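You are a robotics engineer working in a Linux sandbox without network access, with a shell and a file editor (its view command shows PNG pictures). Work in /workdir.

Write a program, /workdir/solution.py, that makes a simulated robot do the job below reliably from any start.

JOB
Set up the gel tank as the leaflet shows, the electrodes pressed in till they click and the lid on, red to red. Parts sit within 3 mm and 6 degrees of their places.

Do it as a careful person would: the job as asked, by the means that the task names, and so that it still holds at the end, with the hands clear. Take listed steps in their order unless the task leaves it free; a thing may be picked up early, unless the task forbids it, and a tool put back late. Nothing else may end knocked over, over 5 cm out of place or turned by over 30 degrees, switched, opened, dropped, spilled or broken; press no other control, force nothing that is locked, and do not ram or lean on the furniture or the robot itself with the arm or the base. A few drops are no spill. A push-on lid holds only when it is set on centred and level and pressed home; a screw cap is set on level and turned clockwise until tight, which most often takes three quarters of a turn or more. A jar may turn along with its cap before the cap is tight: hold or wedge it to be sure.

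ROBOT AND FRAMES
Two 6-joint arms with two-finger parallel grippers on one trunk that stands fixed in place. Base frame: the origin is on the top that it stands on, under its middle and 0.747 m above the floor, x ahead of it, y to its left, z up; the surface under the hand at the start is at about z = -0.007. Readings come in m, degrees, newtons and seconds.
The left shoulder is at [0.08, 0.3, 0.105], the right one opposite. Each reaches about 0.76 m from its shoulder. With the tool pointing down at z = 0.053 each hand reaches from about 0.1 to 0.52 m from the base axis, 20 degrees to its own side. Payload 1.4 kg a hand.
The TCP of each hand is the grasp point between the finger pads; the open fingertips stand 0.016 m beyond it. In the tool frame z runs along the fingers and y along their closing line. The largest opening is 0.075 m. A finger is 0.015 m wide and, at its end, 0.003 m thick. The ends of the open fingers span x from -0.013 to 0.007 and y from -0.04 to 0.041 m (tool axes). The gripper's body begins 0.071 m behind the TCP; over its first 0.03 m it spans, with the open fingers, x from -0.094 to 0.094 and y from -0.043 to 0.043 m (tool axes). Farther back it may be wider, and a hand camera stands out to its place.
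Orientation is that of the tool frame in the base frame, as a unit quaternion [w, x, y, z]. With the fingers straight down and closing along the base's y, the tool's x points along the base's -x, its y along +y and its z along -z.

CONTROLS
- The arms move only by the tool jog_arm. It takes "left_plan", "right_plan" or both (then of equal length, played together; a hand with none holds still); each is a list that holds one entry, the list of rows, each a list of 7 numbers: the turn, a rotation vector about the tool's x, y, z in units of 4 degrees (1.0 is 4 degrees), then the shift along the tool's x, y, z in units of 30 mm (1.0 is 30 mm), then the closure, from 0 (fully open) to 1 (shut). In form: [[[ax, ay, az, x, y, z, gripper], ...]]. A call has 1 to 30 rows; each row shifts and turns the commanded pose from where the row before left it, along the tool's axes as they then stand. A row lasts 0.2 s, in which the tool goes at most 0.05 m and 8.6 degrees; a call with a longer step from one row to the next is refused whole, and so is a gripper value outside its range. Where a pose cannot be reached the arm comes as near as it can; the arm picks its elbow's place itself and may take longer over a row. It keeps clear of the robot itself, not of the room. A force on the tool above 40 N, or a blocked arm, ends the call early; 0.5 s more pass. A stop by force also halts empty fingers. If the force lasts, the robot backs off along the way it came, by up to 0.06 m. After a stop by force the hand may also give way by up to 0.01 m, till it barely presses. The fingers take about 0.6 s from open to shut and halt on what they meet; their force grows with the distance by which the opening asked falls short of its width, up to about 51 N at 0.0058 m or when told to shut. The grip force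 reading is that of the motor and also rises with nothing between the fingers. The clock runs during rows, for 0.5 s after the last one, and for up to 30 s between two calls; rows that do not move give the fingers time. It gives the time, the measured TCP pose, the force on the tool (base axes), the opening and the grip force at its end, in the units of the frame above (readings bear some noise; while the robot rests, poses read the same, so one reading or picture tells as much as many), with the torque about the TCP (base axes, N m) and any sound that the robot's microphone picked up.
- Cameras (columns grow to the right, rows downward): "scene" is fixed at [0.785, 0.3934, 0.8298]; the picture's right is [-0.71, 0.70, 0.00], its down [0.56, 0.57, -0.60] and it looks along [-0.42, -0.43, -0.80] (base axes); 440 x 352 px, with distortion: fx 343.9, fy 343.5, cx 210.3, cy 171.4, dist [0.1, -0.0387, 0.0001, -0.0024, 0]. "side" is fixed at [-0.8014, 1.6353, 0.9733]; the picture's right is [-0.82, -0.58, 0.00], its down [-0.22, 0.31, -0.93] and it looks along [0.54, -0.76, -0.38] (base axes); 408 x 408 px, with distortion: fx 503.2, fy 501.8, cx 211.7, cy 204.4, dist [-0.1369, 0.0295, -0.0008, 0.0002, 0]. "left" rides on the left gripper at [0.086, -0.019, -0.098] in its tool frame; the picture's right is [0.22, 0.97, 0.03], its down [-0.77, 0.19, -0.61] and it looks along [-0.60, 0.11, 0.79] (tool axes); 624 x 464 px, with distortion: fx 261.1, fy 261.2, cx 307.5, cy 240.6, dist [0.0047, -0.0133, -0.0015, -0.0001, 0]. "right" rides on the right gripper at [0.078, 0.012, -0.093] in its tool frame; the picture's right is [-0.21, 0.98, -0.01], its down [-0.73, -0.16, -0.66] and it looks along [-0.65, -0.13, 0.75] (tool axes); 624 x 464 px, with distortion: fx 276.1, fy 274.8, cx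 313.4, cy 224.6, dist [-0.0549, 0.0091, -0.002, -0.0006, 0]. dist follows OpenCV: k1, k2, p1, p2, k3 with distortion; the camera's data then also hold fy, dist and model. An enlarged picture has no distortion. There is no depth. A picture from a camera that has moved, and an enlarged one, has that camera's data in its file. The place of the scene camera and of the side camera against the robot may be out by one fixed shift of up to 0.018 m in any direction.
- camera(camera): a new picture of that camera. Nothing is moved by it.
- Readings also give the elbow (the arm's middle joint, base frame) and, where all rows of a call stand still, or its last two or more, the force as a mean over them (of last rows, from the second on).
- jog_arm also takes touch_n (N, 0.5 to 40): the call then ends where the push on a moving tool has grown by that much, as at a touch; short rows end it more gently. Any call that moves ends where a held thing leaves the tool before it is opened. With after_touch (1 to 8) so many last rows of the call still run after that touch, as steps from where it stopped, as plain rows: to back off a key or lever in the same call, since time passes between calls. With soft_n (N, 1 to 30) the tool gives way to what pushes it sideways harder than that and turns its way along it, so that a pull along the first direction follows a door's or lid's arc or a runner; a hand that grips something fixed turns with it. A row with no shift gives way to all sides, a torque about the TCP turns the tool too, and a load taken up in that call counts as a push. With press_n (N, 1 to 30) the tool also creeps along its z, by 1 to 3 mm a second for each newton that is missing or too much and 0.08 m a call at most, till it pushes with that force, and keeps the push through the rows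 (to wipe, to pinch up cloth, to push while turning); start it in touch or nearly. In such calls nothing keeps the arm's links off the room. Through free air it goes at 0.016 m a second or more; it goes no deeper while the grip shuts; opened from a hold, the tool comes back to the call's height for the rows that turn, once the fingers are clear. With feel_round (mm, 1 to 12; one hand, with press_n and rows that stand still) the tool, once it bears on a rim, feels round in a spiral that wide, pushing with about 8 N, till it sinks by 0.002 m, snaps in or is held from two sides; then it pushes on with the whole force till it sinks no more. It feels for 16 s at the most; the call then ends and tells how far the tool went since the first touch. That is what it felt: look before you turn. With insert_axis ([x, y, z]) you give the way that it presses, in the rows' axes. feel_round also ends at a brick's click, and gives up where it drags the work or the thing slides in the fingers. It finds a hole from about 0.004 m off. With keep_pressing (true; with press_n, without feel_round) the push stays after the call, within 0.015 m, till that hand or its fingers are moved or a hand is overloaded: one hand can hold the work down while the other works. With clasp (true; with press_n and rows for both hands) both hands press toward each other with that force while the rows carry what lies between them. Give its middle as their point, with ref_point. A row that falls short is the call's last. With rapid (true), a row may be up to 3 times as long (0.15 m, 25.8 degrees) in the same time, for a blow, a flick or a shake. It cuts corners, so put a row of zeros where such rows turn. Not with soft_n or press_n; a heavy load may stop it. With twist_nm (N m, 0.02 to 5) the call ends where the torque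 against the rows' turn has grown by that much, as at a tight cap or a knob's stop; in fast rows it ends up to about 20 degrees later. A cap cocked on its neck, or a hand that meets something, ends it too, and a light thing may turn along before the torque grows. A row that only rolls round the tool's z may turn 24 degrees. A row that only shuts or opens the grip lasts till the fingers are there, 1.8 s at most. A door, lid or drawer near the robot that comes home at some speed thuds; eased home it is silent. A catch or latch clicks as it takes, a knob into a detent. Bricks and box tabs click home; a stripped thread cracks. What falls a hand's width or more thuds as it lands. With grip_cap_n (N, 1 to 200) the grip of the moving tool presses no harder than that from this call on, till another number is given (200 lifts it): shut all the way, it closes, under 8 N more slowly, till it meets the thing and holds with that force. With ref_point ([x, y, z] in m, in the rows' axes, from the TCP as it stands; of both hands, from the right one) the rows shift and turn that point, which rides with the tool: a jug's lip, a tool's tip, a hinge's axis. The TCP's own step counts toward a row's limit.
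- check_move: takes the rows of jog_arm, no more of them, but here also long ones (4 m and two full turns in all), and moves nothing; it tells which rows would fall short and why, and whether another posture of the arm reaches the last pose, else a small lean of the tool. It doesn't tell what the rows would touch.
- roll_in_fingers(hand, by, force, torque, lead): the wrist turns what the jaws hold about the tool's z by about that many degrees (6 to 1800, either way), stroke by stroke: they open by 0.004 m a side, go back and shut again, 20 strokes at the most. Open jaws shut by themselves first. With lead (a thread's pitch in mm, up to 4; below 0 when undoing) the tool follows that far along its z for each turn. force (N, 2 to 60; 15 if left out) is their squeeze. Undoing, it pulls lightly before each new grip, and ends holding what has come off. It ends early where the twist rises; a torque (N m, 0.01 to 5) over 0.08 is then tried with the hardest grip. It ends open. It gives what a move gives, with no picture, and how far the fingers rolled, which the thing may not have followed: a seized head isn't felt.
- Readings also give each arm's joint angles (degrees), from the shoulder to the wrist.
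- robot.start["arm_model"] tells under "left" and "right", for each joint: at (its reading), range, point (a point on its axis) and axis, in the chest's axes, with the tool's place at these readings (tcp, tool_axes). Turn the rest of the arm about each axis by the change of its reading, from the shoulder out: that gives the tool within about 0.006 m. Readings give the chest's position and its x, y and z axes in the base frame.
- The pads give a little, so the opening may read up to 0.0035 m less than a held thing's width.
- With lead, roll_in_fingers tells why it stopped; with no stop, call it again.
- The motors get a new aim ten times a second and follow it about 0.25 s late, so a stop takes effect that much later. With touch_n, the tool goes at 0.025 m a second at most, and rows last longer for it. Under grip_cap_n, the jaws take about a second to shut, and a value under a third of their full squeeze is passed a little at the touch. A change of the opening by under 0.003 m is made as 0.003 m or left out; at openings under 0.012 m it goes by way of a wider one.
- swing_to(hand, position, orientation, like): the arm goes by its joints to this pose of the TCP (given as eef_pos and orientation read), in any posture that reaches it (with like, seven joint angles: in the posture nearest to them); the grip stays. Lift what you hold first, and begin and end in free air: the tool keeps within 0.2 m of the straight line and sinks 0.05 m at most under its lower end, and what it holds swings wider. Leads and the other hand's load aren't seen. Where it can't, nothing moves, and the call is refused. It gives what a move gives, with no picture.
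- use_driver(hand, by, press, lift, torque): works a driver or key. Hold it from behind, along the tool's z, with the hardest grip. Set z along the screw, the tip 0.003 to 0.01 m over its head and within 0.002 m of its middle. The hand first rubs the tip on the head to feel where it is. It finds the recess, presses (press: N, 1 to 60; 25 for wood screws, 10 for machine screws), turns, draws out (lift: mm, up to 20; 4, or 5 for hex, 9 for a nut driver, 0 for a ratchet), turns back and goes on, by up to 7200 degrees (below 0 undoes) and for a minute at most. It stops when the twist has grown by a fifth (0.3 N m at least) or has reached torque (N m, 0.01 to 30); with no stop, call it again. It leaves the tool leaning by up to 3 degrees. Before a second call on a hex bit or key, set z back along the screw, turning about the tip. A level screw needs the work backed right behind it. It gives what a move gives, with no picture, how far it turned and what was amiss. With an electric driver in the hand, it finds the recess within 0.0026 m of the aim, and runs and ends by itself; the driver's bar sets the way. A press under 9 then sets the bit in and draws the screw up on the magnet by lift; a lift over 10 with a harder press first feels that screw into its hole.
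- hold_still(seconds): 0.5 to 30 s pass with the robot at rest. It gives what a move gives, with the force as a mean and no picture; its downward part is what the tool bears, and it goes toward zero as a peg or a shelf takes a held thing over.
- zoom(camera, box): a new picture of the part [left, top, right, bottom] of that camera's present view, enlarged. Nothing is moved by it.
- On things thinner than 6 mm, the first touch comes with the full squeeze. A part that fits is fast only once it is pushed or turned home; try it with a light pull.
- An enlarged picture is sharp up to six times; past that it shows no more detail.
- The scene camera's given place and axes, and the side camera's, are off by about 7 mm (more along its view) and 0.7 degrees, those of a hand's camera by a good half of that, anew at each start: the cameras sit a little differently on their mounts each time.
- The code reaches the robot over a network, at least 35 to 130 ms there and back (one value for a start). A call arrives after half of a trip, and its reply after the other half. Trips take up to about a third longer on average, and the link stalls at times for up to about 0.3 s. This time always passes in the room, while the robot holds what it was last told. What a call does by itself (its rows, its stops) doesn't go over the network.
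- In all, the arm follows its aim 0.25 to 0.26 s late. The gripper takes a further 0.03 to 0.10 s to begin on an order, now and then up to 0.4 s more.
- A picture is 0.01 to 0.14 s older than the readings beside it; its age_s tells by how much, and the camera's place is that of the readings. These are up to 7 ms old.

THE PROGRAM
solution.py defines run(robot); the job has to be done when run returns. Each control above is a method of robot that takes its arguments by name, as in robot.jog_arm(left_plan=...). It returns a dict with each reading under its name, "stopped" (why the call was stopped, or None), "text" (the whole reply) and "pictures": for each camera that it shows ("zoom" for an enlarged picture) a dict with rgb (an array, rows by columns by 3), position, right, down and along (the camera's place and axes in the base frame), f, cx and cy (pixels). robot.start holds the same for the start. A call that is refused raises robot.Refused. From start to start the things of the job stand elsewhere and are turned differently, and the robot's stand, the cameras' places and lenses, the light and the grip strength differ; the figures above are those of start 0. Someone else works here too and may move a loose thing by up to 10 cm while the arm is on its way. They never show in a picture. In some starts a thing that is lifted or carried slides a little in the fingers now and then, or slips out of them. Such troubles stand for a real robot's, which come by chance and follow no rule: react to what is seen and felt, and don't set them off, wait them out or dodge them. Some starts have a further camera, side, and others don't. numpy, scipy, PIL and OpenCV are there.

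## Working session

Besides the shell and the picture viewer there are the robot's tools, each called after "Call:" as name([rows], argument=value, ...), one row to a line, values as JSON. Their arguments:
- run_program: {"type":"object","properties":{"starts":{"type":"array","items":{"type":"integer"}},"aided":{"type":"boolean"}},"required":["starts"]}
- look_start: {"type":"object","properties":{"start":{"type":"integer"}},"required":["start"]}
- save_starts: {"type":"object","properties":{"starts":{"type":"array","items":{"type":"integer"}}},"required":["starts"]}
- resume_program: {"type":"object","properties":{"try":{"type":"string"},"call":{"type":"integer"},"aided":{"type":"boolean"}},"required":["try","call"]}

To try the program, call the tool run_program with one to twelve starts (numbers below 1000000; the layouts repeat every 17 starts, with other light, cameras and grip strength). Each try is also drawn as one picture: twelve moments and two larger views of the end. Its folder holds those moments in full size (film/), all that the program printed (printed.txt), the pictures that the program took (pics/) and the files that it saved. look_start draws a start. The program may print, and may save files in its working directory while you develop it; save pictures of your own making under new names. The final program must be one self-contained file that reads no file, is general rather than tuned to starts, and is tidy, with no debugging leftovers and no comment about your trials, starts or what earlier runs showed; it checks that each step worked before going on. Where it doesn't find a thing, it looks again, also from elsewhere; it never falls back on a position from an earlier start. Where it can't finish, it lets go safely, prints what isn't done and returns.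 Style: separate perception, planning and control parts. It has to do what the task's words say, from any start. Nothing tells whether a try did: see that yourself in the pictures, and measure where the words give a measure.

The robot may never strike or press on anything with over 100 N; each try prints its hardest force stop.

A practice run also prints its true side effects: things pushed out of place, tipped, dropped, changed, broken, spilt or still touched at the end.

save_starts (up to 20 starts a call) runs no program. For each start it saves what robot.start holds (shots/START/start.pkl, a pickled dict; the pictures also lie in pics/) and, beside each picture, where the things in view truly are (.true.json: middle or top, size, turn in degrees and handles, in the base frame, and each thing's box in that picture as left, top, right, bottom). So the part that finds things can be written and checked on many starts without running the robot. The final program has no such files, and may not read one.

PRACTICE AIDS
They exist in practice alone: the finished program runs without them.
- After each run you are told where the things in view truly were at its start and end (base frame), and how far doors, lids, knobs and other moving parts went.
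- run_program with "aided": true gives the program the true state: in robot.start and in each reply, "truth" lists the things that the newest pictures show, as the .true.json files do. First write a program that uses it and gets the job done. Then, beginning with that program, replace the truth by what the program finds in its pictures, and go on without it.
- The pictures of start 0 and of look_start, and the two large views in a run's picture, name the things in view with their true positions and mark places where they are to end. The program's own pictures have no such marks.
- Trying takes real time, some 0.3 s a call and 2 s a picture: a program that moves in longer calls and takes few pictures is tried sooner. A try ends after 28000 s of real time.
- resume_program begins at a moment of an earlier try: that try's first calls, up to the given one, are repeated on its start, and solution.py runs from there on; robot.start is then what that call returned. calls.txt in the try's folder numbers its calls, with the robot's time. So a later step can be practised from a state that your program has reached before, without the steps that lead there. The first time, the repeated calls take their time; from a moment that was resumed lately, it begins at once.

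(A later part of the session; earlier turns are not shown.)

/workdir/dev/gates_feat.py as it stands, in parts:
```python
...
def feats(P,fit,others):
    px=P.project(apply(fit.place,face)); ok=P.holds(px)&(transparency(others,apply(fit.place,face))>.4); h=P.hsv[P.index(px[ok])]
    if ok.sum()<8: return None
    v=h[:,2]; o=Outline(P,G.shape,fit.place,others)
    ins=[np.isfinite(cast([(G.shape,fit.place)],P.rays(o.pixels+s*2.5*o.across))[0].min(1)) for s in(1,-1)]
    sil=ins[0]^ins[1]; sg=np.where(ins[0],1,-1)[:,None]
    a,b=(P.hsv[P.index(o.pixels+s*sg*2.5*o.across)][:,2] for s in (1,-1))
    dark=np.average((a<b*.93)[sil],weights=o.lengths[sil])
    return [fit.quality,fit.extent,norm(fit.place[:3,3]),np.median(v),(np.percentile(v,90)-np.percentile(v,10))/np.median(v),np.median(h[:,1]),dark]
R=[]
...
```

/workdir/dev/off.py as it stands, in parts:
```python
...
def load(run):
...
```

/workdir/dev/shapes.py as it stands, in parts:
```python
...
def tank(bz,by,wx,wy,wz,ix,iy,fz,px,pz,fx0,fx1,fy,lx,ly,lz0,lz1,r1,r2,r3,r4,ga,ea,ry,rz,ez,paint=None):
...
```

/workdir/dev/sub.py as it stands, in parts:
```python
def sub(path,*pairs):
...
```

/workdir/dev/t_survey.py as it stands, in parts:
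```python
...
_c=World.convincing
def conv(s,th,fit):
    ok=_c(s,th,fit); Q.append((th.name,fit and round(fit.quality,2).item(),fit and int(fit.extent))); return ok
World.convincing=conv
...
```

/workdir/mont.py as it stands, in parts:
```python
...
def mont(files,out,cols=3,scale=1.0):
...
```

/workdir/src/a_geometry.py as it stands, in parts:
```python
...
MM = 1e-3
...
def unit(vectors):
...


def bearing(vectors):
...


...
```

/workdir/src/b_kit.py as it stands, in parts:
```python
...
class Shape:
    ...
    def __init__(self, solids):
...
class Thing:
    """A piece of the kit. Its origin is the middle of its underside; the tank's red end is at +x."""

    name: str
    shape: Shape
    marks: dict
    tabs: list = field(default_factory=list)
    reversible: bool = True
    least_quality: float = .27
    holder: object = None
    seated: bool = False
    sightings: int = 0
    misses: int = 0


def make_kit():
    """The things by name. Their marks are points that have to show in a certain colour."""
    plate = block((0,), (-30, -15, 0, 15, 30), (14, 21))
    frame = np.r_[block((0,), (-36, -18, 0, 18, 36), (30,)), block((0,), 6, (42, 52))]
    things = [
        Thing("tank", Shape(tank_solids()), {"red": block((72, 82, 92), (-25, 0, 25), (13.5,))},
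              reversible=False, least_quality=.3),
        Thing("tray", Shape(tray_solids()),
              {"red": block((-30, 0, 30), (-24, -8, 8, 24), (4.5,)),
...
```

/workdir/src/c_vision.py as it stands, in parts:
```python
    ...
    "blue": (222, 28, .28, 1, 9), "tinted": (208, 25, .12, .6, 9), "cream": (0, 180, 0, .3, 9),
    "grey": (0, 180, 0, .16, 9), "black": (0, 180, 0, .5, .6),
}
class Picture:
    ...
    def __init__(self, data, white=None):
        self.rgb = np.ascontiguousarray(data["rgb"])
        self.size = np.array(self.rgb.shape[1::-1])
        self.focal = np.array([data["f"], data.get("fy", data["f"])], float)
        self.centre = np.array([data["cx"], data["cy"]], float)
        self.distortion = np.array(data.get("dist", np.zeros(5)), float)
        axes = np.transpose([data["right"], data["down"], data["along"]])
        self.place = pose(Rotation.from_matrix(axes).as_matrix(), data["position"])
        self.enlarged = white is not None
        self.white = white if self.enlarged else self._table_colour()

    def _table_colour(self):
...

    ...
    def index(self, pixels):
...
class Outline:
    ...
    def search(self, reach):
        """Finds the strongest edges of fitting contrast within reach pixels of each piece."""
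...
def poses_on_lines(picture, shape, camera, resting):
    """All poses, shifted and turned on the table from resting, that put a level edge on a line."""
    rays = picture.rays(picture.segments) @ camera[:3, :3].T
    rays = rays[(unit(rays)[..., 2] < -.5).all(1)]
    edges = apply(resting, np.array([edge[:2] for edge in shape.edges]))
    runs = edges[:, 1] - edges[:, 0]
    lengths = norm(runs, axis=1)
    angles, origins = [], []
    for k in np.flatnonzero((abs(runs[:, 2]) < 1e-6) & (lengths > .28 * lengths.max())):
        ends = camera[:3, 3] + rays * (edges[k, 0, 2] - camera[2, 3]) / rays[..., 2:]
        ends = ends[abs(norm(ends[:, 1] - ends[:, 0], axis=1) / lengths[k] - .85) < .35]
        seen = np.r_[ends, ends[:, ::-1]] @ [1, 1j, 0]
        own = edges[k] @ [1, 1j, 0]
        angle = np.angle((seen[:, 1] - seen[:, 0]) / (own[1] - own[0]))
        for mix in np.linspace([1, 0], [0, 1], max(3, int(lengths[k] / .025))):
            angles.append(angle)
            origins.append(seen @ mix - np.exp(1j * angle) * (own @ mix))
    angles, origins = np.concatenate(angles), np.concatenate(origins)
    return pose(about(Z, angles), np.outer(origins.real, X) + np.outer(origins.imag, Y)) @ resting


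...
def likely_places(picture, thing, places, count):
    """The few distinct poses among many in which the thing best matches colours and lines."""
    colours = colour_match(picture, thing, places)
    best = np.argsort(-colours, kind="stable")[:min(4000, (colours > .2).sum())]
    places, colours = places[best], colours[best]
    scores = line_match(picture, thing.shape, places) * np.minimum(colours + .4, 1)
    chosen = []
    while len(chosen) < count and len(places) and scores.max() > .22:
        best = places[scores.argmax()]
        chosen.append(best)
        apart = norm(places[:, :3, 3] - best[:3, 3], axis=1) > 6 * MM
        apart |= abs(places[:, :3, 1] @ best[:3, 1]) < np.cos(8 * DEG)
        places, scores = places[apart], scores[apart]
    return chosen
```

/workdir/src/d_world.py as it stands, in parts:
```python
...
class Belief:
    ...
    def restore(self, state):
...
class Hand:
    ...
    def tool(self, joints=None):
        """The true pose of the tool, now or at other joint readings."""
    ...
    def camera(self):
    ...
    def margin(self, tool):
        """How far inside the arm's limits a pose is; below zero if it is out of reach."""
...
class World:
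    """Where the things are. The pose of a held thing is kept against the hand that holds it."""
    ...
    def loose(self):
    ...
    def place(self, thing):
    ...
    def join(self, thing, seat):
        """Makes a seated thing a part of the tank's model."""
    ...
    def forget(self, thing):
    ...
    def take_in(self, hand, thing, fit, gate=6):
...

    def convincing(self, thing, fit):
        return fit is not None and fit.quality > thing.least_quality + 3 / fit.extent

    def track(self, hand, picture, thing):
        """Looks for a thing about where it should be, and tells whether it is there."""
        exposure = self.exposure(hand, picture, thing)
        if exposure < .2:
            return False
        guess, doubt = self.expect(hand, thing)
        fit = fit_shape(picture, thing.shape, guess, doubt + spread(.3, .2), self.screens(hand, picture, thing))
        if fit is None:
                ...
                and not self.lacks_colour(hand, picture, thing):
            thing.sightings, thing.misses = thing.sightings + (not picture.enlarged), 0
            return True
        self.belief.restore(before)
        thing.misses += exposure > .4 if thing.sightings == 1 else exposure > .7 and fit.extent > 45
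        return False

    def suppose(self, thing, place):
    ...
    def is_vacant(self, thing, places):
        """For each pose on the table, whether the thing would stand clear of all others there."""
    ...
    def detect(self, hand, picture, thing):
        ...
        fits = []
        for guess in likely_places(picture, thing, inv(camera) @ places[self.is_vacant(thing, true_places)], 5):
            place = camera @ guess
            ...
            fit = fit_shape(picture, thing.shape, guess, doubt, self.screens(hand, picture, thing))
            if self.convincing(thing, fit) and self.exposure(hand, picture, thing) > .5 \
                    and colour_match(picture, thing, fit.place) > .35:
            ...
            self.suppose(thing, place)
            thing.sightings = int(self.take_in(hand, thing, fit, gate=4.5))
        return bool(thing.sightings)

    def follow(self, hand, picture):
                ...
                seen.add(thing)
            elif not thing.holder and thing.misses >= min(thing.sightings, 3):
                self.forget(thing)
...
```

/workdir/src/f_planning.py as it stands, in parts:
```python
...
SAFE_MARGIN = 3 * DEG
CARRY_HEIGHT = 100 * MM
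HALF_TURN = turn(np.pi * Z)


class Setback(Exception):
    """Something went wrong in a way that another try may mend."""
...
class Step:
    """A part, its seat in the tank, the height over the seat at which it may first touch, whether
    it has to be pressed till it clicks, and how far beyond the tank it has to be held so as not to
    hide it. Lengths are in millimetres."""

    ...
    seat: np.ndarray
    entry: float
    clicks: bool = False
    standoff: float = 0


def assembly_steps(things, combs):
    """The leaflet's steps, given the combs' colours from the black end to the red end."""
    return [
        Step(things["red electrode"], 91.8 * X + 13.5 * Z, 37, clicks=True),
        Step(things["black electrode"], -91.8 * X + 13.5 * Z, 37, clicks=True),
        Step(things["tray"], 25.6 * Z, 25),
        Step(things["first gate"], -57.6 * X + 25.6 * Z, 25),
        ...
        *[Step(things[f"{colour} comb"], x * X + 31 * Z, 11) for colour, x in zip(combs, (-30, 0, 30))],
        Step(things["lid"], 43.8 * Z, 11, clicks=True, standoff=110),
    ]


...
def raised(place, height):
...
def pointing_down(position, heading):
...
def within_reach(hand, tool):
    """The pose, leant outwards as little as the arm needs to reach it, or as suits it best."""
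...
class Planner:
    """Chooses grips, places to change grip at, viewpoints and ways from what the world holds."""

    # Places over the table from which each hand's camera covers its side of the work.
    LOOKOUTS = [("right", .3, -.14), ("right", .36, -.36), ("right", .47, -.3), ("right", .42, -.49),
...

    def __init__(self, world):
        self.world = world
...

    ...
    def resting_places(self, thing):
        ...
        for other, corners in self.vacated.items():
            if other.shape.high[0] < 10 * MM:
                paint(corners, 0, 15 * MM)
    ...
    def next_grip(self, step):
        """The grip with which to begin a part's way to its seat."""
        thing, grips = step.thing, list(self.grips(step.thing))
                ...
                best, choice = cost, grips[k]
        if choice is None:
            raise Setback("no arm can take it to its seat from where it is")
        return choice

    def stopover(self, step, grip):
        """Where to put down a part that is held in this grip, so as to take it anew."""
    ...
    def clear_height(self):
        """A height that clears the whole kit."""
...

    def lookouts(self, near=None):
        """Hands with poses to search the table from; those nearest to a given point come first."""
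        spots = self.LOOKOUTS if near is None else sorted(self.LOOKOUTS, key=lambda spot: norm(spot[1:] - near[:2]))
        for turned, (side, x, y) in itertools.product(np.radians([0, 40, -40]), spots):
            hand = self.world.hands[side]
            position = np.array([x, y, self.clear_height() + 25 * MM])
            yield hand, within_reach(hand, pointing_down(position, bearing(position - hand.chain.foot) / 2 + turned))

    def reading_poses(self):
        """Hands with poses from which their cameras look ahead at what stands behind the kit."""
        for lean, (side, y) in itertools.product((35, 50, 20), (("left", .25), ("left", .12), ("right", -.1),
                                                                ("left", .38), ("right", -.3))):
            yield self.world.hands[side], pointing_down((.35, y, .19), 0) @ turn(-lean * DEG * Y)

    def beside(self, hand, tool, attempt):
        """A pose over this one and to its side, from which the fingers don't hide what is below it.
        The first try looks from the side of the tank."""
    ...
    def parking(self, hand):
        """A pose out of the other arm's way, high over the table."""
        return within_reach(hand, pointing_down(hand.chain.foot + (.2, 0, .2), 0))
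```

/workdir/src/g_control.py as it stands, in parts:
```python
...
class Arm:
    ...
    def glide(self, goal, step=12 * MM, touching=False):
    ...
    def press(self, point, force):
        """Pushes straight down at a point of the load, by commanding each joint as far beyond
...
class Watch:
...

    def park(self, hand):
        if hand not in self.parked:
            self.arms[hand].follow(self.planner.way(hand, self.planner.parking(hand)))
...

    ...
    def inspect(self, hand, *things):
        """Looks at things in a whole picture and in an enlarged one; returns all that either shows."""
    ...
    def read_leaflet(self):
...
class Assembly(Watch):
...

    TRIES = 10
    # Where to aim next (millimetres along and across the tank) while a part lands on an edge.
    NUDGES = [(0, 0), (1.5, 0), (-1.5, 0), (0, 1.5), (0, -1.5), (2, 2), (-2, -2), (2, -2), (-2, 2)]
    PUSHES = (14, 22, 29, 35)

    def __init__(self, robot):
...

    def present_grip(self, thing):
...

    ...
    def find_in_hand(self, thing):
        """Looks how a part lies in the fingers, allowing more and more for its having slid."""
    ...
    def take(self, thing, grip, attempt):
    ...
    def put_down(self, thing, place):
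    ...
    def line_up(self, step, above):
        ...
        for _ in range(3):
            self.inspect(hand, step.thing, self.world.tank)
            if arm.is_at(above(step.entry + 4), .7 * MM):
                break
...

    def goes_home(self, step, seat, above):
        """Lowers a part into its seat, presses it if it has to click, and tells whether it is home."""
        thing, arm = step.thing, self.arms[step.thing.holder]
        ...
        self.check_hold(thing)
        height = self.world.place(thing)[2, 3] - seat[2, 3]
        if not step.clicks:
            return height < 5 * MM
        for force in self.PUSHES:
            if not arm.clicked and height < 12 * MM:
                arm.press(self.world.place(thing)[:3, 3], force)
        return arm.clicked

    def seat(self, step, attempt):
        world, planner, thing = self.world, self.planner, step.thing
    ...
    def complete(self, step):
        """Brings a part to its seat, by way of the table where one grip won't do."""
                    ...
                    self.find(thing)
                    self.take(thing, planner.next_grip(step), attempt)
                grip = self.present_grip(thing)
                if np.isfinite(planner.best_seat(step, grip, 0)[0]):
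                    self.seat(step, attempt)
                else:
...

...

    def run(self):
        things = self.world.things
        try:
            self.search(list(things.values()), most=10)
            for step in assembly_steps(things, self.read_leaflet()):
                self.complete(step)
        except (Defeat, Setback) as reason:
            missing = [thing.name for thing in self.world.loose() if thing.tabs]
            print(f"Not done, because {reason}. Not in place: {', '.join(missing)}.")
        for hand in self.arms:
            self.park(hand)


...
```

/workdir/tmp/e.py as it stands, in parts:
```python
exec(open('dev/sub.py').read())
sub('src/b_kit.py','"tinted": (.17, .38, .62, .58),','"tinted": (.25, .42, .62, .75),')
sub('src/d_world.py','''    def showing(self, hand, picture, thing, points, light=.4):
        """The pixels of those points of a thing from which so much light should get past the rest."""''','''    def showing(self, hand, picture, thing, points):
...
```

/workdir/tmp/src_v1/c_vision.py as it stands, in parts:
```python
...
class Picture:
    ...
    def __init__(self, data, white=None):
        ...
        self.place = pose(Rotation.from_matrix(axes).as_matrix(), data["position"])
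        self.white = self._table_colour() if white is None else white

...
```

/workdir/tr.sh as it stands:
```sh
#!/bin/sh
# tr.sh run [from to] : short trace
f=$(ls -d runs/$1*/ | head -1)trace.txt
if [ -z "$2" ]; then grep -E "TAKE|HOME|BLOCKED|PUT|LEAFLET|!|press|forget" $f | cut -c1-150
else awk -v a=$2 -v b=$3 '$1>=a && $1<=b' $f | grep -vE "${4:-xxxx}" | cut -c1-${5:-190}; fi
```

```bash
cd /workdir; export OMP_NUM_THREADS=1; sed -i 's/np.median(h\[:,1\]),dark\]/np.median(h[:,1]),dark,abs(unit(fit.place[:3,3])@fit.place[:3,0])]/' dev/gates_feat.py
python3 dev/gates_feat.py 0 & python3 dev/gates_feat.py 1; wait; cat > tmp/an.py <<'EOF'
import numpy as np
np.set_printoptions(suppress=True,linewidth=200,precision=2)
R=np.r_[np.load('tmp/gf0.npy'),np.load('tmp/gf1.npy')]
t,z,k,q,ext,dist,val,spr,sat,dark,fac,line=R.T
print('q ext dist val spread sat dark facing line')
for T in (1,0):
    r=R[(t==T)&(dist<.36)]; print('true',T,len(r)); print(np.percentile(r[:,3:],[0,10,50,90,100],axis=0))
m=dist<.36
for n,c in (('facing',fac>.25),('val',(val>.3)&(val<.9)),('sat',sat<.11),('spr',spr<.35),('q',q>.42+3/ext)):
    m&=c; print(n,(m&(t==1)).sum(),(m&(t==0)).sum(),'alone',(c&(dist<.36)&(t==1)).sum(),(c&(dist<.36)&(t==0)).sum())
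print(R[(t==0)&(fac>.25)&(val>.3)&(val<.9)&(dist<.36)][:30])
EOF
python3 tmp/an.py
```

```text
q ext dist val spread sat dark facing line
true 1 72
[[  0.32  10.56   0.2    0.32   0.06   0.01   0.04   0.01   0.29]
 [  0.4   42.14   0.25   0.4    0.08   0.02   0.2    0.16   0.4 ]
 [  0.52  55.86   0.29   0.61   0.29   0.03   0.53   0.43   0.55]
 [  0.61  90.64   0.35   0.78   0.66   0.05   0.75   0.64   0.75]
 [  0.73 118.49   0.36   1.15   1.22   0.09   0.94   0.74   0.82]]
true 0 270
[[  0.37  28.67   0.19   0.25   0.     0.01   0.     0.     0.26]
 [  0.38  55.99   0.21   0.64   0.05   0.03   0.05   0.01   0.63]
 [  0.41  73.76   0.24   1.04   0.18   0.08   0.49   0.02   0.8 ]
 [  0.45  87.62   0.3    1.24   0.53   0.12   0.8    0.26   0.89]
 [  0.58 120.42   0.36   1.44   1.29   0.5    0.95   0.81   0.92]]
facing 56 27 alone 56 27
val 56 20 alone 70 81
sat 56 11 alone 72 198
spr 37 1 alone 39 206
q 27 0 alone 43 16
[[  0.     0.    14.     0.38  87.85   0.25   0.7    0.42   0.1    0.33   0.51   0.42]
 [  0.     0.    64.     0.41  99.76   0.3    0.75   0.57   0.13   0.59   0.62   0.48]
 [  0.     0.    64.     0.43 100.83   0.29   0.76   0.58   0.14   0.51   0.62   0.43]
 [  0.     0.   126.     0.41  98.22   0.3    0.66   0.46   0.11   0.59   0.61   0.68]
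 [  0.     0.   126.     0.44  99.4    0.3    0.66   0.61   0.11   0.47   0.61   0.64]
 [  0.     0.   128.     0.4   88.12   0.36   0.67   0.42   0.08   0.66   0.7    0.72]
 [  0.     0.   156.     0.42  68.44   0.34   0.69   0.39   0.09   0.51   0.73   0.58]
 [  0.     0.   156.     0.42  68.68   0.34   0.68   0.38   0.09   0.52   0.73   0.56]
 [  0.     0.   252.     0.42  99.87   0.29   0.72   0.6    0.13   0.55   0.61   0.55]
 [  0.     0.   310.     0.38  86.89   0.36   0.67   0.45   0.09   0.68   0.7    0.64]
 [  0.     0.   340.     0.38  99.48   0.3    0.77   0.34   0.12   0.55   0.62   0.67]
 [  0.     0.   157.     0.39  92.84   0.33   0.66   0.39   0.12   0.7    0.74   0.64]
 [  0.     0.   203.     0.38 111.39   0.25   0.69   0.53   0.11   0.62   0.61   0.63]
 [  0.     0.   203.     0.38 111.39   0.25   0.69   0.53   0.11   0.63   0.61   0.62]
 [  0.     0.   205.     0.37 110.12   0.25   0.69   0.53   0.11   0.6    0.61   0.58]
 [  0.     0.   307.     0.39  99.43   0.29   0.81   0.44   0.03   0.66   0.58   0.66]
 [  0.     0.   307.     0.41  99.11   0.3    0.64   0.46   0.09   0.66   0.62   0.7 ]
 [  0.     0.   371.     0.38  99.31   0.3    0.76   0.34   0.12   0.57   0.61   0.65]
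 [  0.     0.   371.     0.37  99.29   0.29   0.83   0.29   0.03   0.54   0.57   0.56]
 [  0.     0.   371.     0.45 100.09   0.3    0.77   0.46   0.11   0.45   0.61   0.63]]
```

```bash
cd /workdir; for r in 26 29; do grep -B1 "press (14" runs/012_start$r/trace.txt | grep move | tail -n +3 | sed -E 's/.*err \[([^]]*)\].*/\1/' | awk '{printf "%s ", $3}'; echo; grep BLOCKED runs/012_start$r/trace.txt | sed -E 's/.*\[([^]]*)\].*/\1/' | awk '$3>-3{printf "%s(%s,%s) ", $3,$4,$5}'; echo; done; ./tr.sh 012_start26 321 400 "xxx" 130 | grep -vE "first|secon"; grep HOME runs/012_start2[69]/trace.txt | cut -d: -f2 | cut -c1-70
```

```text
3.5 2.8 2.6 3. 3.2 10.5 3.2 11.1 2.8 3.9 2.8 3. 3. 2.7 4.9 3.8 2.8 3.1 3.1 3. 2.9 3. 3.5 3.5 11.4 2.7 3. 2.9 3.6 3.1 3.2 3.3 3.6 11.6 11.8 3. 3.1 3.2 2.9 3.2 2.7 3.4 11.9 2.8 5.2 2.8 3.3 2.6 3.4 3.4 3.2 3.1 3.3 3.7 3.2 2.9 3.1 3.4 8.1 3.2 3.3 3. 3.3 3.1 2.9 3.2 11.1 3.5 3.1 3.4 3.1 2.8 3.3 2.7 10.5 3.1 4.2 2.9 3.2 
-0.9(-0.1,1.) 3.3(-0.2,0.2) 3.2(-0.2,-0.3) 12.1(0.9,0.8) -1.2(-0.7,0.2) 
3.3 12.4 4. 2.8 3.9 12.4 9.5 12.1 3.1 3.5 4.4 3. 2.8 11. 12.7 11.2 4.2 3.2 3.9 12.3 3.2 3.2 3.7 12.2 12.3 12.5 2.8 3.9 12.1 3.4 3.3 11.6 12.6 3.5 12.4 2.7 2.8 12.4 3.2 11.9 3.1 12.7 3.5 12.5 2.8 3. 12.7 3.1 3.5 2.9 12.5 3.1 12.5 3.2 11.6 2.6 3. 3.3 11.3 12.4 10.1 12.4 3.1 3. 12.4 2.7 2.8 11.1 3.2 9.9 3.8 2.6 3.4 3.1 3.3 2.6 2.8 3.5 3.3 
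13.5(-1.,-0.3) 4.8(-0.2,-0.5) 4.9(0.8,-0.1) 0.8(-0.,-1.3) 5.(-0.2,-0.7) 4.9(-0.,-0.4) 4.7(0.2,-0.4) 4.8(-0.9,-0.5) 4.4(0.8,-0.5) 4.8(-0.5,-0.7) 4.7(-0.4,-0.5) 3.2(-0.4,-1.2) 4.7(-0.4,-0.7) 4.8(-1.1,-0.6) 4.8(-0.2,-0.6) 0.5(-2.1,1.1) 4.7(0.5,-0.5) 4.7(0.4,-0.4) 4.5(-0.1,-0.4) 4.7(1.,-0.4) 4.4(0.8,-0.4) 3.4(-0.2,-0.9) 3.2(-0.2,-1.) 4.6(-0.1,-0.6) 4.3(0.5,-0.6) 4.7(-1.6,-0.4) 0.6(0.1,-1.3) 
321    zoom r orang+0.61/71(1.2,0.4)
321 TAKE lid left lean -12 open 27 [359.  82.   0.]
322   move r 10 [ 260. -300.  200.] err [-0.2 -1.2  1.  -0.2 -0.2  0.1] f [0.5, 0.6, -0.7]  
323   move l 14 [320.  90. 115.] err [-0.6 -0.2  1.  -0.1 -0.1  0.1] f [-0.6, 0.4, -0.9]  
324    look l tank-0.36/43 lid+0.76/95(2.0,0.6)
325    zoom l lid+0.74/118(0.2,0.2)
326   move l 4 [359.  86. 115.] err [ 1.1  1.3 -0.1  0.   0.  -0. ] f [-1.4, 0.7, -1.3]  
327   move l 3 [359.  86.  79.] err [-1.1 -0.2  0.2  0.2  0.2 -0.3] f [-0.5, -0.7, 0.1]  
328    look l lid+0.69/103(0.7,0.1)
329    zoom l lid+0.68/127(0.1,0.0)
330   move l 1 [359.  86.  69.] err [ 0.8 -0.1 -1.4 -0.  -0.2  0.1] f [0.5, -0.8, 0.5]  
331   move l 1 [359.  86.  69.] err [-0.  -0.4 -0.6 -0.  -0.  -0. ] f [-1.2, 0.8, 0.0]  
332   move l 5 [359.  86.  51.] err [ 0.2  0.4 -0.3  0.1  0.2  0. ] f [-0.2, -0.3, 1.4]  
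333   grip 0.0127 55.5 [360.4  85.5  51. ] f [0.6, -0.3, 0.7] 
334   move l 4 [360.  85.  81.] err [-1.   0.8 -5.8  0.7  0.8 -0. ] f [-1.4, 0.2, -2.2]  
335    look l lid+0.60/93(1.0,0.2)
336    zoom l lid+0.58/109(0.3,0.1)
336   in hand [1.  0.2 0.1 0.  0.  0.2]
336 PUT lid [395.  -9.  -0.] 110
337   move l 18 [393.  -5.  76.] err [-2.2  0.   1.5 -0.4 -0.   0. ] f [0.4, -1.1, -0.6]  
338    look l tank+0.44/104(1.7,0.3) lid+0.62/93(0.1,0.1)
339    zoom l lid+0.59/110(0.1,0.1)
340   move l 2 [394.  -5.  61.] err [ 0.4  0.9 -1.5  0.2  0.1 -0. ] f [0.4, -0.4, -1.6]  
341   move l 4 [394.  -5.  47.] err [ 0.1 -0.7  5.  -0.2 -0.2 -0. ] f [2.3, -2.5, 2.9]  
343   grip 0.0217 0.0 [393.3  -6.4  52. ] f [0.4, 0.9, -0.2] 
344   move l 4 [393.  -6.  82.] err [ 1.8 -1.4  2.  -0.4 -0.4  0. ] f [-0.6, 0.7, -0.8]  
344 TAKE lid right lean 0 open 27 [395. -10.   1.]
345   move l 20 [260. 300. 200.] err [ 0.3  0.5  1.8 -0.  -0.1  0.1] f [1.2, -0.4, 1.3]  
346   move r 22 [432.   5. 115.] err [-2.2  1.3  3.9  0.6 -0.4  0.3] f [-0.4, -1.1, -0.3]  
347    look r tank+0.42/104(2.4,0.3) lid+0.71/97(2.1,0.6)
348    zoom r lid+0.70/114(0.1,0.3)
349   move r 4 [394.  -7. 114.] err [ 0.1  0.9 -2.6 -0.3  0.1  0. ] f [5.2, 3.3, 1.8]  
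350   move r 3 [394.  -7.  80.] err [ 1.5  0.4  1.1 -0.1 -0.  -0.1] f [2.9, 2.8, 0.3]  
351    look r tank+0.47/92(1.9,0.4) lid+0.73/101(1.5,0.5)
352    zoom r lid+0.73/119(0.2,0.2)
353   move r 1 [394.  -8.  70.] err [-0.1  0.7 -0.1  0.1 -0.   0.1] f [1.1, 1.2, 0.2]  
354   move r 1 [394.  -8.  70.] err [-0.2 -0.8 -0.5  0.   0.  -0.2] f [-2.4, -1.4, -1.5]  
355   move r 1 [394.  -8.  70.] err [-0.6 -0.1  0.2  0.1 -0.   0.1] f [-0.5, -0.7, -0.7]  
356   move r 5 [394.  -8.  52.] err [ 0.1  0.7  1.  -0.1 -0.  -0. ] f [1.2, 0.9, 1.2]  
357   grip 0.0126 55.3 [394.5  -7.5  52.6] f [0.7, -0.5, 0.6] 
358   move r 4 [395.  -8.  83.] err [-0.8 -1.9 -3.9 -0.8  0.5 -0.2] f [-1.2, 0.1, -1.7]  
359    look r tank+0.46/93(1.8,0.2) lid+0.63/78(1.1,0.3)
360    zoom r lid+0.63/85(0.0,0.1)
360   in hand [ 0.7  0.2 -1.1  0.3 -0.1  0. ]
362   move r 37 [ 381. -157.  155.] err [-0.8  0.6  2.3  0.6  0.  -0.2] f [-0.6, 0.3, -1.4]  
363    look r tank+0.45/116(0.9,0.4) lid+0.58/81(0.2,0.3)
364    zoom r lid+0.56/87(0.2,0.0)
365    look r tank+0.46/107(0.5,0.3) lid+0.58/80(0.1,0.1)
366    zoom r tank+0.50/144(0.6,0.3)
367   move r 10 [ 271. -157.  153.] err [-0.4  1.2 -0.1  0.4  0.   0.2] f [0.8, 0.3, 0.1]  
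368   move r 4 [ 271. -157.  110.] err [-0.5  0.2  1.2  0.4 -0.1 -0.5] f [0.3, 0.3, 0.4]  
369    look r lid+0.59/79(0.2,0.2)
370    zoom r lid+0.58/86(0.1,0.1)
371   move r 1 [ 271. -157.  109.] err [-0.3  0.5 -1.1 -0.3  0.   0.2] f [1.7, 0.3, -1.1]  
372    look r lid+0.61/79(0.2,0.1)
373    zoom r lid+0.58/86(0.1,0.0)
374   move r 5 [ 271. -157.   91.] err [-0.   0.   2.8 -0.1  0.1  0.1] f [0.2, 0.4, 2.8]  
375   press (14,) {} [ 269.9 -155.7   92.8] f [-0.4, -2.0, 12.4] {}
376   press (22,) {} [ 270.2 -156.1   92.1] f [-1.0, -0.7, 17.8] {}
377   press (29,) {} [ 268.9 -155.7   89.9] f [-1.9, -0.5, 25.6] {}
378   press (35,) {} [ 268.3 -156.1   87.7] f [-0.7, -1.7, 30.3] {}
378 BLOCKED lid [-1.  -3.7 -6.1 -1.5 -0.2  0.4] scale 0.940
380   move r 3 [ 270. -157.  110.] err [ 0.4  0.3 -2.4 -0.2  0.1  0. ] f [0.4, -0.2, -2.6]  
381    look r lid+0.61/78(0.3,0.3)
382    zoom r lid+0.59/86(0.2,0.1)
383   move r 1 [ 271. -159.  110.] err [ 1.1 -0.1  1.1  0.1  0.1  0.1] f [0.4, 0.6, -0.7]  
384    look r lid+0.62/79(0.2,0.2)
385    zoom r lid+0.60/85(0.1,0.1)
386   move r 1 [ 271. -159.  109.] err [-1.1 -0.9  0.3 -0.1  0.1 -0.1] f [0.5, 0.9, -0.2]  
387   move r 1 [ 271. -159.  109.] err [-0.3 -0.6 -0.4 -0.   0.1  0.4] f [-1.4, -2.5, -2.3]  
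388   move r 1 [ 271. -159.  109.] err [-0.7 -0.4 -0.3 -0.1  0.1  0. ] f [-0.1, -0.9, -2.4]  
389   move r 1 [ 271. -159.  109.] err [ 0.3 -0.5  0.6  0.  -0.  -0.1] f [-1.1, -0.6, -1.2]  
390    look r lid+0.61/79(0.2,0.2)
391    zoom r lid+0.58/85(0.0,0.1)
392   move r 5 [ 271. -159.   91.] err [-0.3  1.4  3.5  0.3 -0.3  0. ] f [1.1, 0.8, 2.2]  
393   press (14,) {} [ 269.8 -156.4   92.9] f [1.7, 0.7, 12.1] {}
394   press (22,) {} [ 269.8 -156.2   92.3] f [-0.6, -0.4, 18.5] {}
395   press (29,) {} [ 268.9 -157.    90.4] f [-0.6, 0.0, 25.0] {}
396   press (35,) {} [ 268.1 -157.    87.7] f [-0.6, -0.6, 28.6] {}
396 BLOCKED lid [-0.3 -3.4 -6.1 -0.9 -0.1  0.3] scale 0.940
398   move r 3 [ 270. -157.  110.] err [-0.2 -0.3  0.5 -0.2 -0.   0.2] f [-0.5, -0.6, -2.3]  
399    look r lid+0.63/84(0.1,0.1)
400    zoom r lid+0.58/93(0.2,0.1)
77 HOME red electrode [-0.5 -0.6  1.4 -0.2  0.1 -0. ] scale 0.941
112 HOME black electrode [ 0.5 -2.7 -0.6 -0.2 -0.2  0.1] scale 0.941
154 HOME tray [-0.5  0.2  1.3 -0.1 -0.2 -0.2] scale 0.941
187 HOME first gate [-0.6 -0.4  1.   0.   0.1 -0. ] scale 0.941
222 HOME second gate [-0.8 -0.2  1.  -0.2  0.   0. ] scale 0.940
253 HOME blue comb [ 0.5  0.3  2.2 -0.2 -0.  -0. ] scale 0.940
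283 HOME green comb [-0.2  1.   2.2  0.1  0.  -0.2] scale 0.940
316 HOME orange comb [ 0.1 -0.5  2.7 -0.3 -0.2 -0. ] scale 0.940
73 HOME red electrode [-0.8  0.   2.1 -0.3  0.2 -0.2] scale 0.974
116 HOME black electrode [ 0.1 -0.1  1.5 -0.1 -0.1 -0.1] scale 0.973
157 HOME tray [ 0.5 -0.1  0.6  0.  -0.3 -0. ] scale 0.973
202 HOME first gate [ 0.1  0.4  2.   0.2  0.2 -0.1] scale 0.973
237 HOME second gate [-0.5  0.9  3.6  0.  -0.2 -0.1] scale 0.973
284 HOME blue comb [ 1.6  0.6  3.9 -0.2 -0.2  0.1] scale 0.973
318 HOME green comb [ 0.8 -0.2  3.5  0.  -0.1  0.3] scale 0.972
357 HOME orange comb [ 0.3  0.1  3.9  0.1 -0.3 -0.1] scale 0.972
```

```bash
cd /workdir; cat dev/slip.py; python3 dev/slip.py 010_start24 011_start26 011_start28 012_start28 2>&1 | cut -c1-170 | head -50; grep -E "left the tool" -B6 runs/011_start26/trace.txt | cut -c1-150 | head -24
```

```text
# in-hand offset (truth vs read tool) per call while gripping
exec(open('dev/off.py').read())
for run in sum((sorted(glob.glob(f'runs/{a}')) for a in sys.argv[1:]),[]):
    L=pickle.load(open(f'{run}/log.pkl','rb')); S=pickle.load(open(f'{run}/snap.pkl','rb')); last=None; prev={}; out=[]
    for i,(n,k,r) in enumerate(L):
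        if n=='jog_arm':
            last=r
            if r['stopped']: out.append(f"[{i} t{r['t']} STOP {r['stopped'][30:55]} {r.get('heard')}]")
        if i in S and n=='camera':
            s=S[i]; side=s['side']
            if last[side+'_grip_force']<20: prev.pop(side,None); continue
            ts=[t for t in r.get('truth') or [] if t['name'] in NAMES and t['name']!='gel tank']
            if not ts: continue
            t=min(ts,key=lambda t:norm(t['centre']-apply(s['tool'],.025*Z))) if side not in prev else min([t for t in ts if t['name']==prev[side][0]] or ts,key=lambda t:norm(t['centre']-s['tool'][:3,3]))
            c=apply(inv(s['tool']),t['centre'])*1e3
            if side in prev and norm(c-prev[side][1])>2.5: out.append(f"[{i} t{last['t']} {NAMES[t['name']]} slid {(c-prev[side][1]).round(0)} tilt {t.get('tilt')}]")
            prev[side]=(t['name'],c)
    print(run,*out,sep='\n  ')
runs/010_start24
  [49 t76.6 STOP : the force on the tool c None]
  [52 t80.3 STOP  the force on the tool pa None]
  [93 t121.2 STOP  the force on the tool ch None]
  [122 t156.3 tray slid [-1.  2.  2.] tilt 0]
runs/011_start26
  [117 t171.4 tray slid [2. 2. 2.] tilt 1]
  [193 t250.0 gate slid [ 0. -2.  2.] tilt 1]
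  [349 t420.4 lid slid [-1.  3.  2.] tilt 1]
  [355 t425.4 lid slid [ 3. -1.  3.] tilt 7]
  [371 t466.8 lid slid [-2.  0.  2.] tilt 1]
  [377 t472.0 lid slid [4. 1. 5.] tilt 10]
  [386 t493.7 STOP : the held thing left the None]
  [417 t538.2 lid slid [-0. -0. 10.] tilt 3]
  [429 t566.1 lid slid [ 1. -0.  5.] tilt 9]
  [470 t643.8 STOP  the held thing left the  None]
runs/011_start28
  [134 t192.9 tray slid [4. 3. 3.] tilt 1]
runs/012_start28
  [134 t171.6 tray slid [4. 3. 2.] tilt 1]
381   move l 20 [290. -90. 125.] err [-3.4 -0.8  3.  -0.5  0.1 -0.1] f [-1.0, 2.1, -0.9]  
382   found tank [ 275. -204.    0.] -85 up 1.00
382    look l tank+0.61/143(3.2,0.3) tray-0.17/109 red e-0.01/45 black-0.18/64 blue-0.02/51 green-0.19/51 orang-0.07/59 first-0.19/64 secon-0.03/35
383   move l 20 [260. 300. 200.] err [-0.5  1.2  1.6  0.1  0.5  0.2] f [0.7, -1.5, 0.5]  
384   move r 13 [ 365. -100.  184.] err [-3.2 -0.6  1.8  0.2  0.3  0.2] f [-1.8, -0.8, -3.0]  
385    look r lid-0.26/75
386   ! follow Setback('stopped in row 13 (right hand): the held thing left the tool; the commanded pose is now the measured one')
--
464   move r 13 [ 365. -100.  176.] err [-1.9 -0.7  2.8  0.4 -0.2  0.1] f [-1.7, -1.2, -1.7]  
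465    look r tank-0.19/114 tray-0.16/76 lid+0.53/138(0.0,0.1) black-0.42/11
466   move r 15 [ 360. -360.  169.] err [ 3.3 -1.6 -0.2 -0.2 -0.1  0. ] f [0.4, 0.4, -0.8]  
467    look r lid+0.69/138(0.1,0.0) red e-0.00/25 secon-0.29/15
468   move r 20 [300.   0. 182.] err [-1.7 -1.2  0.1 -0.   0.7  0.2] f [-0.8, -0.8, -2.8]  
469    look r lid+0.59/138(0.1,0.1) black-0.21/45 blue-0.06/29 first-0.35/35
470   ! follow Setback('stopped in row 6 (right hand): the held thing left the tool; the commanded pose is now the measured one')
```

```bash
cd /workdir; cp -r src tmp/src_v2; python3 - <<'EOF'
exec(open('dev/sub.py').read())
sub('src/b_kit.py',
'''    least_quality: float = .27
    holder: object = None
    seated: bool = False
    sightings: int = 0
    misses: int = 0
''','''    least_quality: float = .27
    holder: object = None
    seated: bool = False
    sightings: int = 0
    misses: int = 0
    last_viewpoint: np.ndarray = None

    @property
    def is_thin(self):
        return self.shape.high[0] < 10 * MM

    @property
    def is_drab(self):
        return set(self.marks) <= {"grey", "black"}
''')
sub('src/c_vision.py',
'''        self.enlarged = white is not None
        self.white = white if self.enlarged else self._table_colour()''','''        self.white = self._table_colour() if white is None else white''',
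'''"grey": (0, 180, 0, .16, 9)''','''"grey": (0, 180, 0, .16, 1.1)''',
'''rays[(unit(rays)[..., 2] < -.5).all(1)]''','''rays[(unit(rays)[..., 2] < -.55).all(1)]''',
'''    """The few distinct poses among many in which the thing best matches colours and lines."""
    colours''','''    """The few distinct poses among many in which the thing best matches colours and lines. A drab
    part has to show a face, since seen edge-on it looks like any straight edge."""
    if thing.is_drab:
        places = places[abs((unit(places[:, :3, 3]) * places[:, :3, 0]).sum(1)) > .23]
    colours''')
sub('src/d_world.py',
'''            thing.sightings, thing.misses = thing.sightings + (not picture.enlarged), 0
            return True
        self.belief.restore(before)
        thing.misses += exposure > .4 if thing.sightings == 1 else exposure > .7 and fit.extent > 45
        return False
''','''            thing.misses, viewpoint = 0, hand.camera()[:3, 3]
            if norm(viewpoint - thing.last_viewpoint) > 35 * MM:
                thing.sightings, thing.last_viewpoint = thing.sightings + 1, viewpoint
            return True
        self.belief.restore(before)
        thing.misses += exposure > .4 if thing.sightings == 1 else exposure > .7 and fit.extent > 45
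        return False
''',
'''    def convincing(self, thing, fit):
        return fit is not None and fit.quality > thing.least_quality + 3 / fit.extent
''','''    def convincing(self, thing, fit, caution=0):
        return fit is not None and fit.quality > thing.least_quality + caution + 3 / fit.extent
''',
'''places[self.is_vacant(thing, true_places)], 5):''','''places[self.is_vacant(thing, true_places)], 8):''',
'''            if self.convincing(thing, fit) and self.exposure''','''            if self.convincing(thing, fit, .07 * thing.is_drab) and self.exposure''',
'''            thing.sightings = int(self.take_in(hand, thing, fit, gate=4.5))
''','''            thing.sightings = int(self.take_in(hand, thing, fit, gate=4.5))
            thing.last_viewpoint = hand.camera()[:3, 3]
''',
'''thing.misses >= min(thing.sightings, 3):''','''thing.misses > min(thing.sightings, 3):''')
s=open('src/f_planning.py').read()
a=s.index('    # Places over the table from which'); b=s.index('    def __init__(self, world):')
s=s[:a]+s[b:]
a=s.index('    def lookouts('); b=s.index('    def reading_poses')
s=s[:a]+'''    def lookouts(self, near=None):
        """Hands with poses to search the table from, on a grid about the tank or, till that is
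        found, ahead of the robot. Those nearest to a given point come first."""
        world = self.world

        def middle():
            return world.place(world.tank)[:2, 3] if world.tank.sightings else np.array([.25, -.1])
        grid = [(ahead, left) for left in (0, -.13, -.26, -.39, .13, .24) for ahead in (0, .12)]
        if near is not None:
            grid.sort(key=lambda spot: norm(middle() + spot - near[:2]))
        for turned, spot in itertools.product(np.radians([0, 40, -40]), grid):
            position = np.r_[middle() + spot, self.clear_height() + 40 * MM]
            hand = world.hands["left" if spot[1] > 0 and position[1] > -.1 else "right"]
            yield hand, within_reach(hand, pointing_down(position, bearing(position - hand.chain.foot) / 2 + turned))

'''+s[b:]
open('src/f_planning.py','w').write(s)
sub('src/f_planning.py',
'''    it has to be pressed till it clicks, and how far beyond the tank it has to be held so as not to
    hide it. Lengths are in millimetres."""''','''    the height under which it counts as in, the pushes (newtons) that press it home, whether it has
    to click, and how far beyond the tank it has to be held so as not to hide it. Lengths are in
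    millimetres."""''',
'''may first touch, whether
''','''may first touch,
''',
'''    entry: float
    clicks: bool = False''','''    entry: float
    slack: float = 6.5
    pushes: tuple = ()
    clicks: bool = False''',
'''        Step(things["red electrode"], 91.8 * X + 13.5 * Z, 37, clicks=True),
        Step(things["black electrode"], -91.8 * X + 13.5 * Z, 37, clicks=True),
''','''        *[Step(things[f"{colour} electrode"], x * X + 13.5 * Z, 37, slack=12, pushes=(14, 22, 29, 35), clicks=True)
          for colour, x in (("red", 91.8), ("black", -91.8))],
''',
'''Step(things["tray"], 25.6 * Z, 25)''','''Step(things["tray"], 25.6 * Z, 25, slack=4.5)''',
'''11, clicks=True, standoff=110)''','''11, slack=3.5, pushes=(14,), standoff=110)''',
'''if other.shape.high[0] < 10 * MM:''','''if other.is_thin:''',
'''pointing_down((.35, y, .19), 0)''','''pointing_down((.35, y, PARKING_HEIGHT - .02), 0)''',
'''hand.chain.foot + (.2, 0, .2), 0''','''hand.chain.foot + (.22, 0, PARKING_HEIGHT), 0''',
'''CARRY_HEIGHT = 100 * MM
''','''CARRY_HEIGHT = 100 * MM
PARKING_HEIGHT = 250 * MM
''',
'''        if choice is None:
            raise Setback("no arm can take it to its seat from where it is")
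        return choice''','''        return choice''',
'''"""The grip with which to begin a part's way to its seat."""''','''"""The grip with which to begin a part's way to its seat; None if there is none."""''')
sub('src/g_control.py',
'''    TRIES = 10
    # Where to aim next (millimetres along and across the tank) while a part lands on an edge.
    NUDGES = [(0, 0), (1.5, 0), (-1.5, 0), (0, 1.5), (0, -1.5), (2, 2), (-2, -2), (2, -2), (-2, 2)]
    PUSHES = (14, 22, 29, 35)
''','''    TRIES = 8
    # Where to aim next (millimetres along and across the tank) while a part lands on an edge.
    NUDGES = [(0, 0), (1.5, 0), (-1.5, 0), (0, 1.5), (0, -1.5)]
''',
'''            self.inspect(hand, step.thing, self.world.tank)
''','''            if step.thing not in self.inspect(hand, step.thing, self.world.tank):
                self.find_in_hand(step.thing)
''',
'''        height = self.world.place(thing)[2, 3] - seat[2, 3]
        if not step.clicks:
            return height < 5 * MM
        for force in self.PUSHES:
            if not arm.clicked and height < 12 * MM:
                arm.press(self.world.place(thing)[:3, 3], force)
        return arm.clicked

    def seat(self, step, attempt):''','''        if self.world.place(thing)[2, 3] - seat[2, 3] > step.slack * MM:
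            return False
        for force in step.pushes:
            if not arm.clicked:
                arm.press(self.world.place(thing)[:3, 3], force)
        return arm.clicked or not step.clicks

    def seat(self, step):''',
'''presses it if it has to click, and''','''presses it if it needs that, and''',
'''self.seat(step, attempt)''','''self.seat(step)''',
'''                    self.take(thing, planner.next_grip(step), attempt)
''','''                    grip = planner.next_grip(step)
                    if grip is None:
                        self.world.forget(thing)
                        raise Setback("no arm can take it to its seat from where it seems to be")
                    self.take(thing, grip, attempt)
''',
'''    def run(self):
        things = self.world.things
        try:
            self.search(list(things.values()), most=10)
            for step in assembly_steps(things, self.read_leaflet()):
                self.complete(step)
        except (Defeat, Setback) as reason:
            missing = [thing.name for thing in self.world.loose() if thing.tabs]
            print(f"Not done, because {reason}. Not in place: {', '.join(missing)}.")
        for hand in self.arms:
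            self.park(hand)
''','''    def withdraw(self, step):
        """Sets down what a hand still holds, and takes both hands clear."""
        for _, hand in itertools.product(range(2), self.arms):
            with suppress(Setback, self.robot.Refused):
                if self.world.load(hand):
                    self.put_down(step.thing, self.planner.stopover(step, self.present_grip(step.thing)))
                self.park(hand)

    def run(self):
        things, step = self.world.things, None
        try:
            self.rise()
            self.search(list(things.values()), most=12)
            for step in assembly_steps(things, self.read_leaflet()):
                self.complete(step)
        except (Defeat, Setback, self.robot.Refused) as reason:
            missing = [thing.name for thing in self.world.loose() if thing.tabs]
            print(f"Not done, because {reason}. Not in place: {', '.join(missing)}.")
        self.withdraw(step)
''',
'''    def park(self, hand):
''','''    def rise(self):
        """Takes the hands straight up from whatever stands around them at the start."""
        for hand, arm in self.arms.items():
            arm.glide(within_reach(hand, raised(hand.tool(), PARKING_HEIGHT - hand.tool()[2, 3])))

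    def park(self, hand):
''')
EOF
grep -n "enlarged" src/*.py; ./build.sh; export OMP_NUM_THREADS=1; python3 - <<'EOF'
exec(open('dev/off.py').read())
st=pickle.load(open('shots/12/start.pkl','rb')); W=World(st); P=Planner(W)
for h in W.hands.values():
    for T in (within_reach(h, raised(h.tool(), PARKING_HEIGHT - h.tool()[2, 3])),P.parking(h)): print(h.side,T[:3,3].round(3),T[:3,2].round(2),np.degrees(h.margin(T)).round(1))
for h,T in itertools.islice(P.lookouts(),12): print(h.side,T[:3,3].round(3),T[:3,2].round(2),np.degrees(h.margin(T)).round(1))
print([np.degrees(h.margin(T)).round(0) for h,T in P.reading_poses()])
EOF
python3 dev/t_survey.py 009_start17 009_start18 009_start19 009_start20 2>&1 | tail -12
```

```text
src/g_control.py:155:        """Looks at things in a whole picture and in an enlarged one; returns all that either shows."""
left [0.392 0.296 0.25 ] [ 0.44 -0.01 -0.9 ] 3.3
left [0.28 0.3  0.25] [ 0.5   0.   -0.87] 3.7
right [ 0.161 -0.541  0.25 ] [ 0.16 -0.4  -0.9 ] 3.0
right [ 0.28 -0.3   0.25] [ 0.5   0.   -0.87] 3.7
right [ 0.25 -0.1   0.14] [ 0.02  0.03 -1.  ] 3.3
right [ 0.37 -0.1   0.14] [ 0.12  0.08 -0.99] 4.1
right [ 0.25 -0.23  0.14] [ 0.03  0.01 -1.  ] 3.4
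right [ 0.37 -0.23  0.14] [ 0.07  0.02 -1.  ] 3.2
right [ 0.25 -0.36  0.14] [ 0.03 -0.01 -1.  ] 3.3
right [ 0.37 -0.36  0.14] [ 0.07 -0.01 -1.  ] 3.3
right [ 0.25 -0.49  0.14] [ 0.02 -0.02 -1.  ] 3.5
right [ 0.37 -0.49  0.14] [ 0.1  -0.06 -0.99] 3.2
left [0.25 0.03 0.14] [ 0.05 -0.07 -1.  ] 3.9
left [0.37 0.03 0.14] [ 0.14 -0.13 -0.98] 3.2
left [0.25 0.14 0.14] [ 0.01 -0.01 -1.  ] 2.9
left [0.37 0.14 0.14] [ 0.09 -0.05 -0.99] 3.3
[np.float64(18.0), np.float64(13.0), np.float64(12.0), np.float64(17.0), np.float64(18.0), np.float64(36.0), np.float64(31.0), np.float64(30.0), np.float64(35.0), np.float64(36.0), np.float64(1.0), np.float64(-4.0), np.float64(-6.0), np.float64(0.0), np.float64(1.0)]
Traceback (most recent call last):
  File "/workdir/dev/t_survey.py", line 21, in <module>
    if not th.sightings: ok=W.detect(H,P,th); how='D'
                            ~~~~~~~~^^^^^^^^
  File "src/d_world.py", line 344, in detect
    if self.convincing(thing, fit, .07 * thing.is_drab) and self.exposure(hand, picture, thing) > .5 \
       ~~~~~~~~~~~~~~~^^^^^^^^^^^^^^^^^^^^^^^^^^^^^^^^^
TypeError: conv() takes 3 positional arguments but 4 were given
```

```bash
cd /workdir; export OMP_NUM_THREADS=1; grep -c "def withdraw\|def rise" src/g_control.py; sed -i 's/def conv(s,th,fit):/def conv(s,th,fit,c=0):/; s/ok=_c(s,th,fit);/ok=_c(s,th,fit,c);/' dev/t_survey.py; sed -i 's/itertools.product((35, 50, 20), /itertools.product((35, 50, 28), /' src/f_planning.py
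(python3 dev/t_survey.py 009_start17 009_start18 009_start19 009_start20 > tmp/a.txt 2>&1 &  python3 dev/t_survey.py 009_start21 009_start22 009_start23 009_start24 009_start25 > tmp/b.txt 2>&1; wait); cat tmp/a.txt tmp/b.txt | grep -v dq | cut -c1-220
```

```text
2
    tank3:1,3,-2,0 tray2:-8,4,6,1 lid3:2,4,-0,1 red e2:-1,4,1,0 blue 1:3,6,-2,1 green4:2,2,-0,-0 orang3:1,3,1,1 first2:-3,1,4,1
    tank2:-1,-0,-2,1 tray6:-1,-1,-1,-0 lid1:0,3,-2,1 red e2:-2,1,0,-0 black2:-2,2,-1,0 blue 2:-0,-2,0,1 green1:1,-2,-1,1 orang2:-0,-2,2,0 first1:1,-3,-1,0 secon4:1,-2,-1,0
    tank4:-0,0,-3,-0 tray7:1,-1,-3,-0 lid3:2,2,-1,1 red e2:0,1,1,-0 black2:-0,2,1,-0 blue 3:-0,-2,-1,-0 green3:-0,-1,-1,-0 orang3:-1,-1,-1,0 first2:-106,548,-11,-1 secon2:-0,-2,-2,0
    tank5:1,-0,-2,-1 tray2:1,-2,1,0 red e2:1,1,0,-1 black2:1,1,1,-1 blue 3:-0,-2,-1,-1 green4:-0,-1,-0,0 orang4:-1,-1,-1,-1 first2:1,-2,-1,-0
    tank3:2,1,-3,-1 tray7:1,-1,-2,-0 lid4:5,1,-1,-0 red e2:4,2,0,-1 black2:4,2,1,-1 blue 4:0,-1,-3,-1 green4:0,-0,-2,-0 orang3:1,-0,-2,-1 first1:-84,551,-9,27 secon3:-1,-2,-2,-1
    tank5:1,2,-4,-1 tray4:1,2,-2,-1 lid3:4,4,-1,0 red e2:1,5,-1,0 black2:2,6,-1,-1 blue 3:1,-0,-4,-0 green2:1,1,-2,-1 first1:-174,508,-7,-38 secon3:3,-1,-4,1
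    tank2:4,3,-1,-1 tray7:2,-3,-2,-1 lid3:11,1,-0,-1 red e2:9,4,3,-1 black1:10,4,3,-1 blue 4:-2,1,-1,-1 green3:-0,2,0,-1 orang4:-1,2,0,-1 first4:-3,-2,-1,-1 secon3:-1,-2,-1,-1
    tank3:1,1,-2,0 tray7:1,0,-2,0 red e2:-1,1,2,0 black1:0,1,3,0 blue 4:1,-1,-2,0 green4:1,-1,-1,0 orang4:1,-1,-1,0 first5:1,-0,-1,0 secon3:1,-1,-2,0
    tank3:0,1,-2,0 tray6:1,-1,-2,-0 lid2:2,2,-0,0 red e2:1,2,0,0 black2:0,2,1,-0 blue 2:-0,-0,-0,0 green2:-0,-1,0,0 orang3:-0,-0,-0,0 first1:-183,527,-9,-28
```

```bash
cd /workdir; export OMP_NUM_THREADS=1; python3 dev/t_survey.py -v 009_start19 009_start21 009_start22 009_start25 2>&1 | grep -oE "^[0-9] |first [TDtd][0-9./]+( ![0-9]+)?|^009_start.." | tr '\n' ' '; python3 -c "
import cv2
from mont import mont
mont([cv2.imread(f'tmp/s_start{s}.png')[600:,:624] for s in (19,21,22,25)]+[cv2.imread(f'tmp/s_start{s}.png')[300:600,1248:] for s in (19,21,22,25)],'tmp/m.png',2,1.2)"
```

```text
1  first D0.63/64 !552 2  first T0.46/46 !556 3  4  0  6  7  009_start19 1  first D0.65/26 !554 2  first t0.12/6 3  4  0  6  7  009_start21 1  first D0.55/18 !538 2  first t0.13/11 3  4  0  6  7  009_start22 1  first D0.64/32 !555 2  first t0.13/6 3  4  0  6  7  009_start25 
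```

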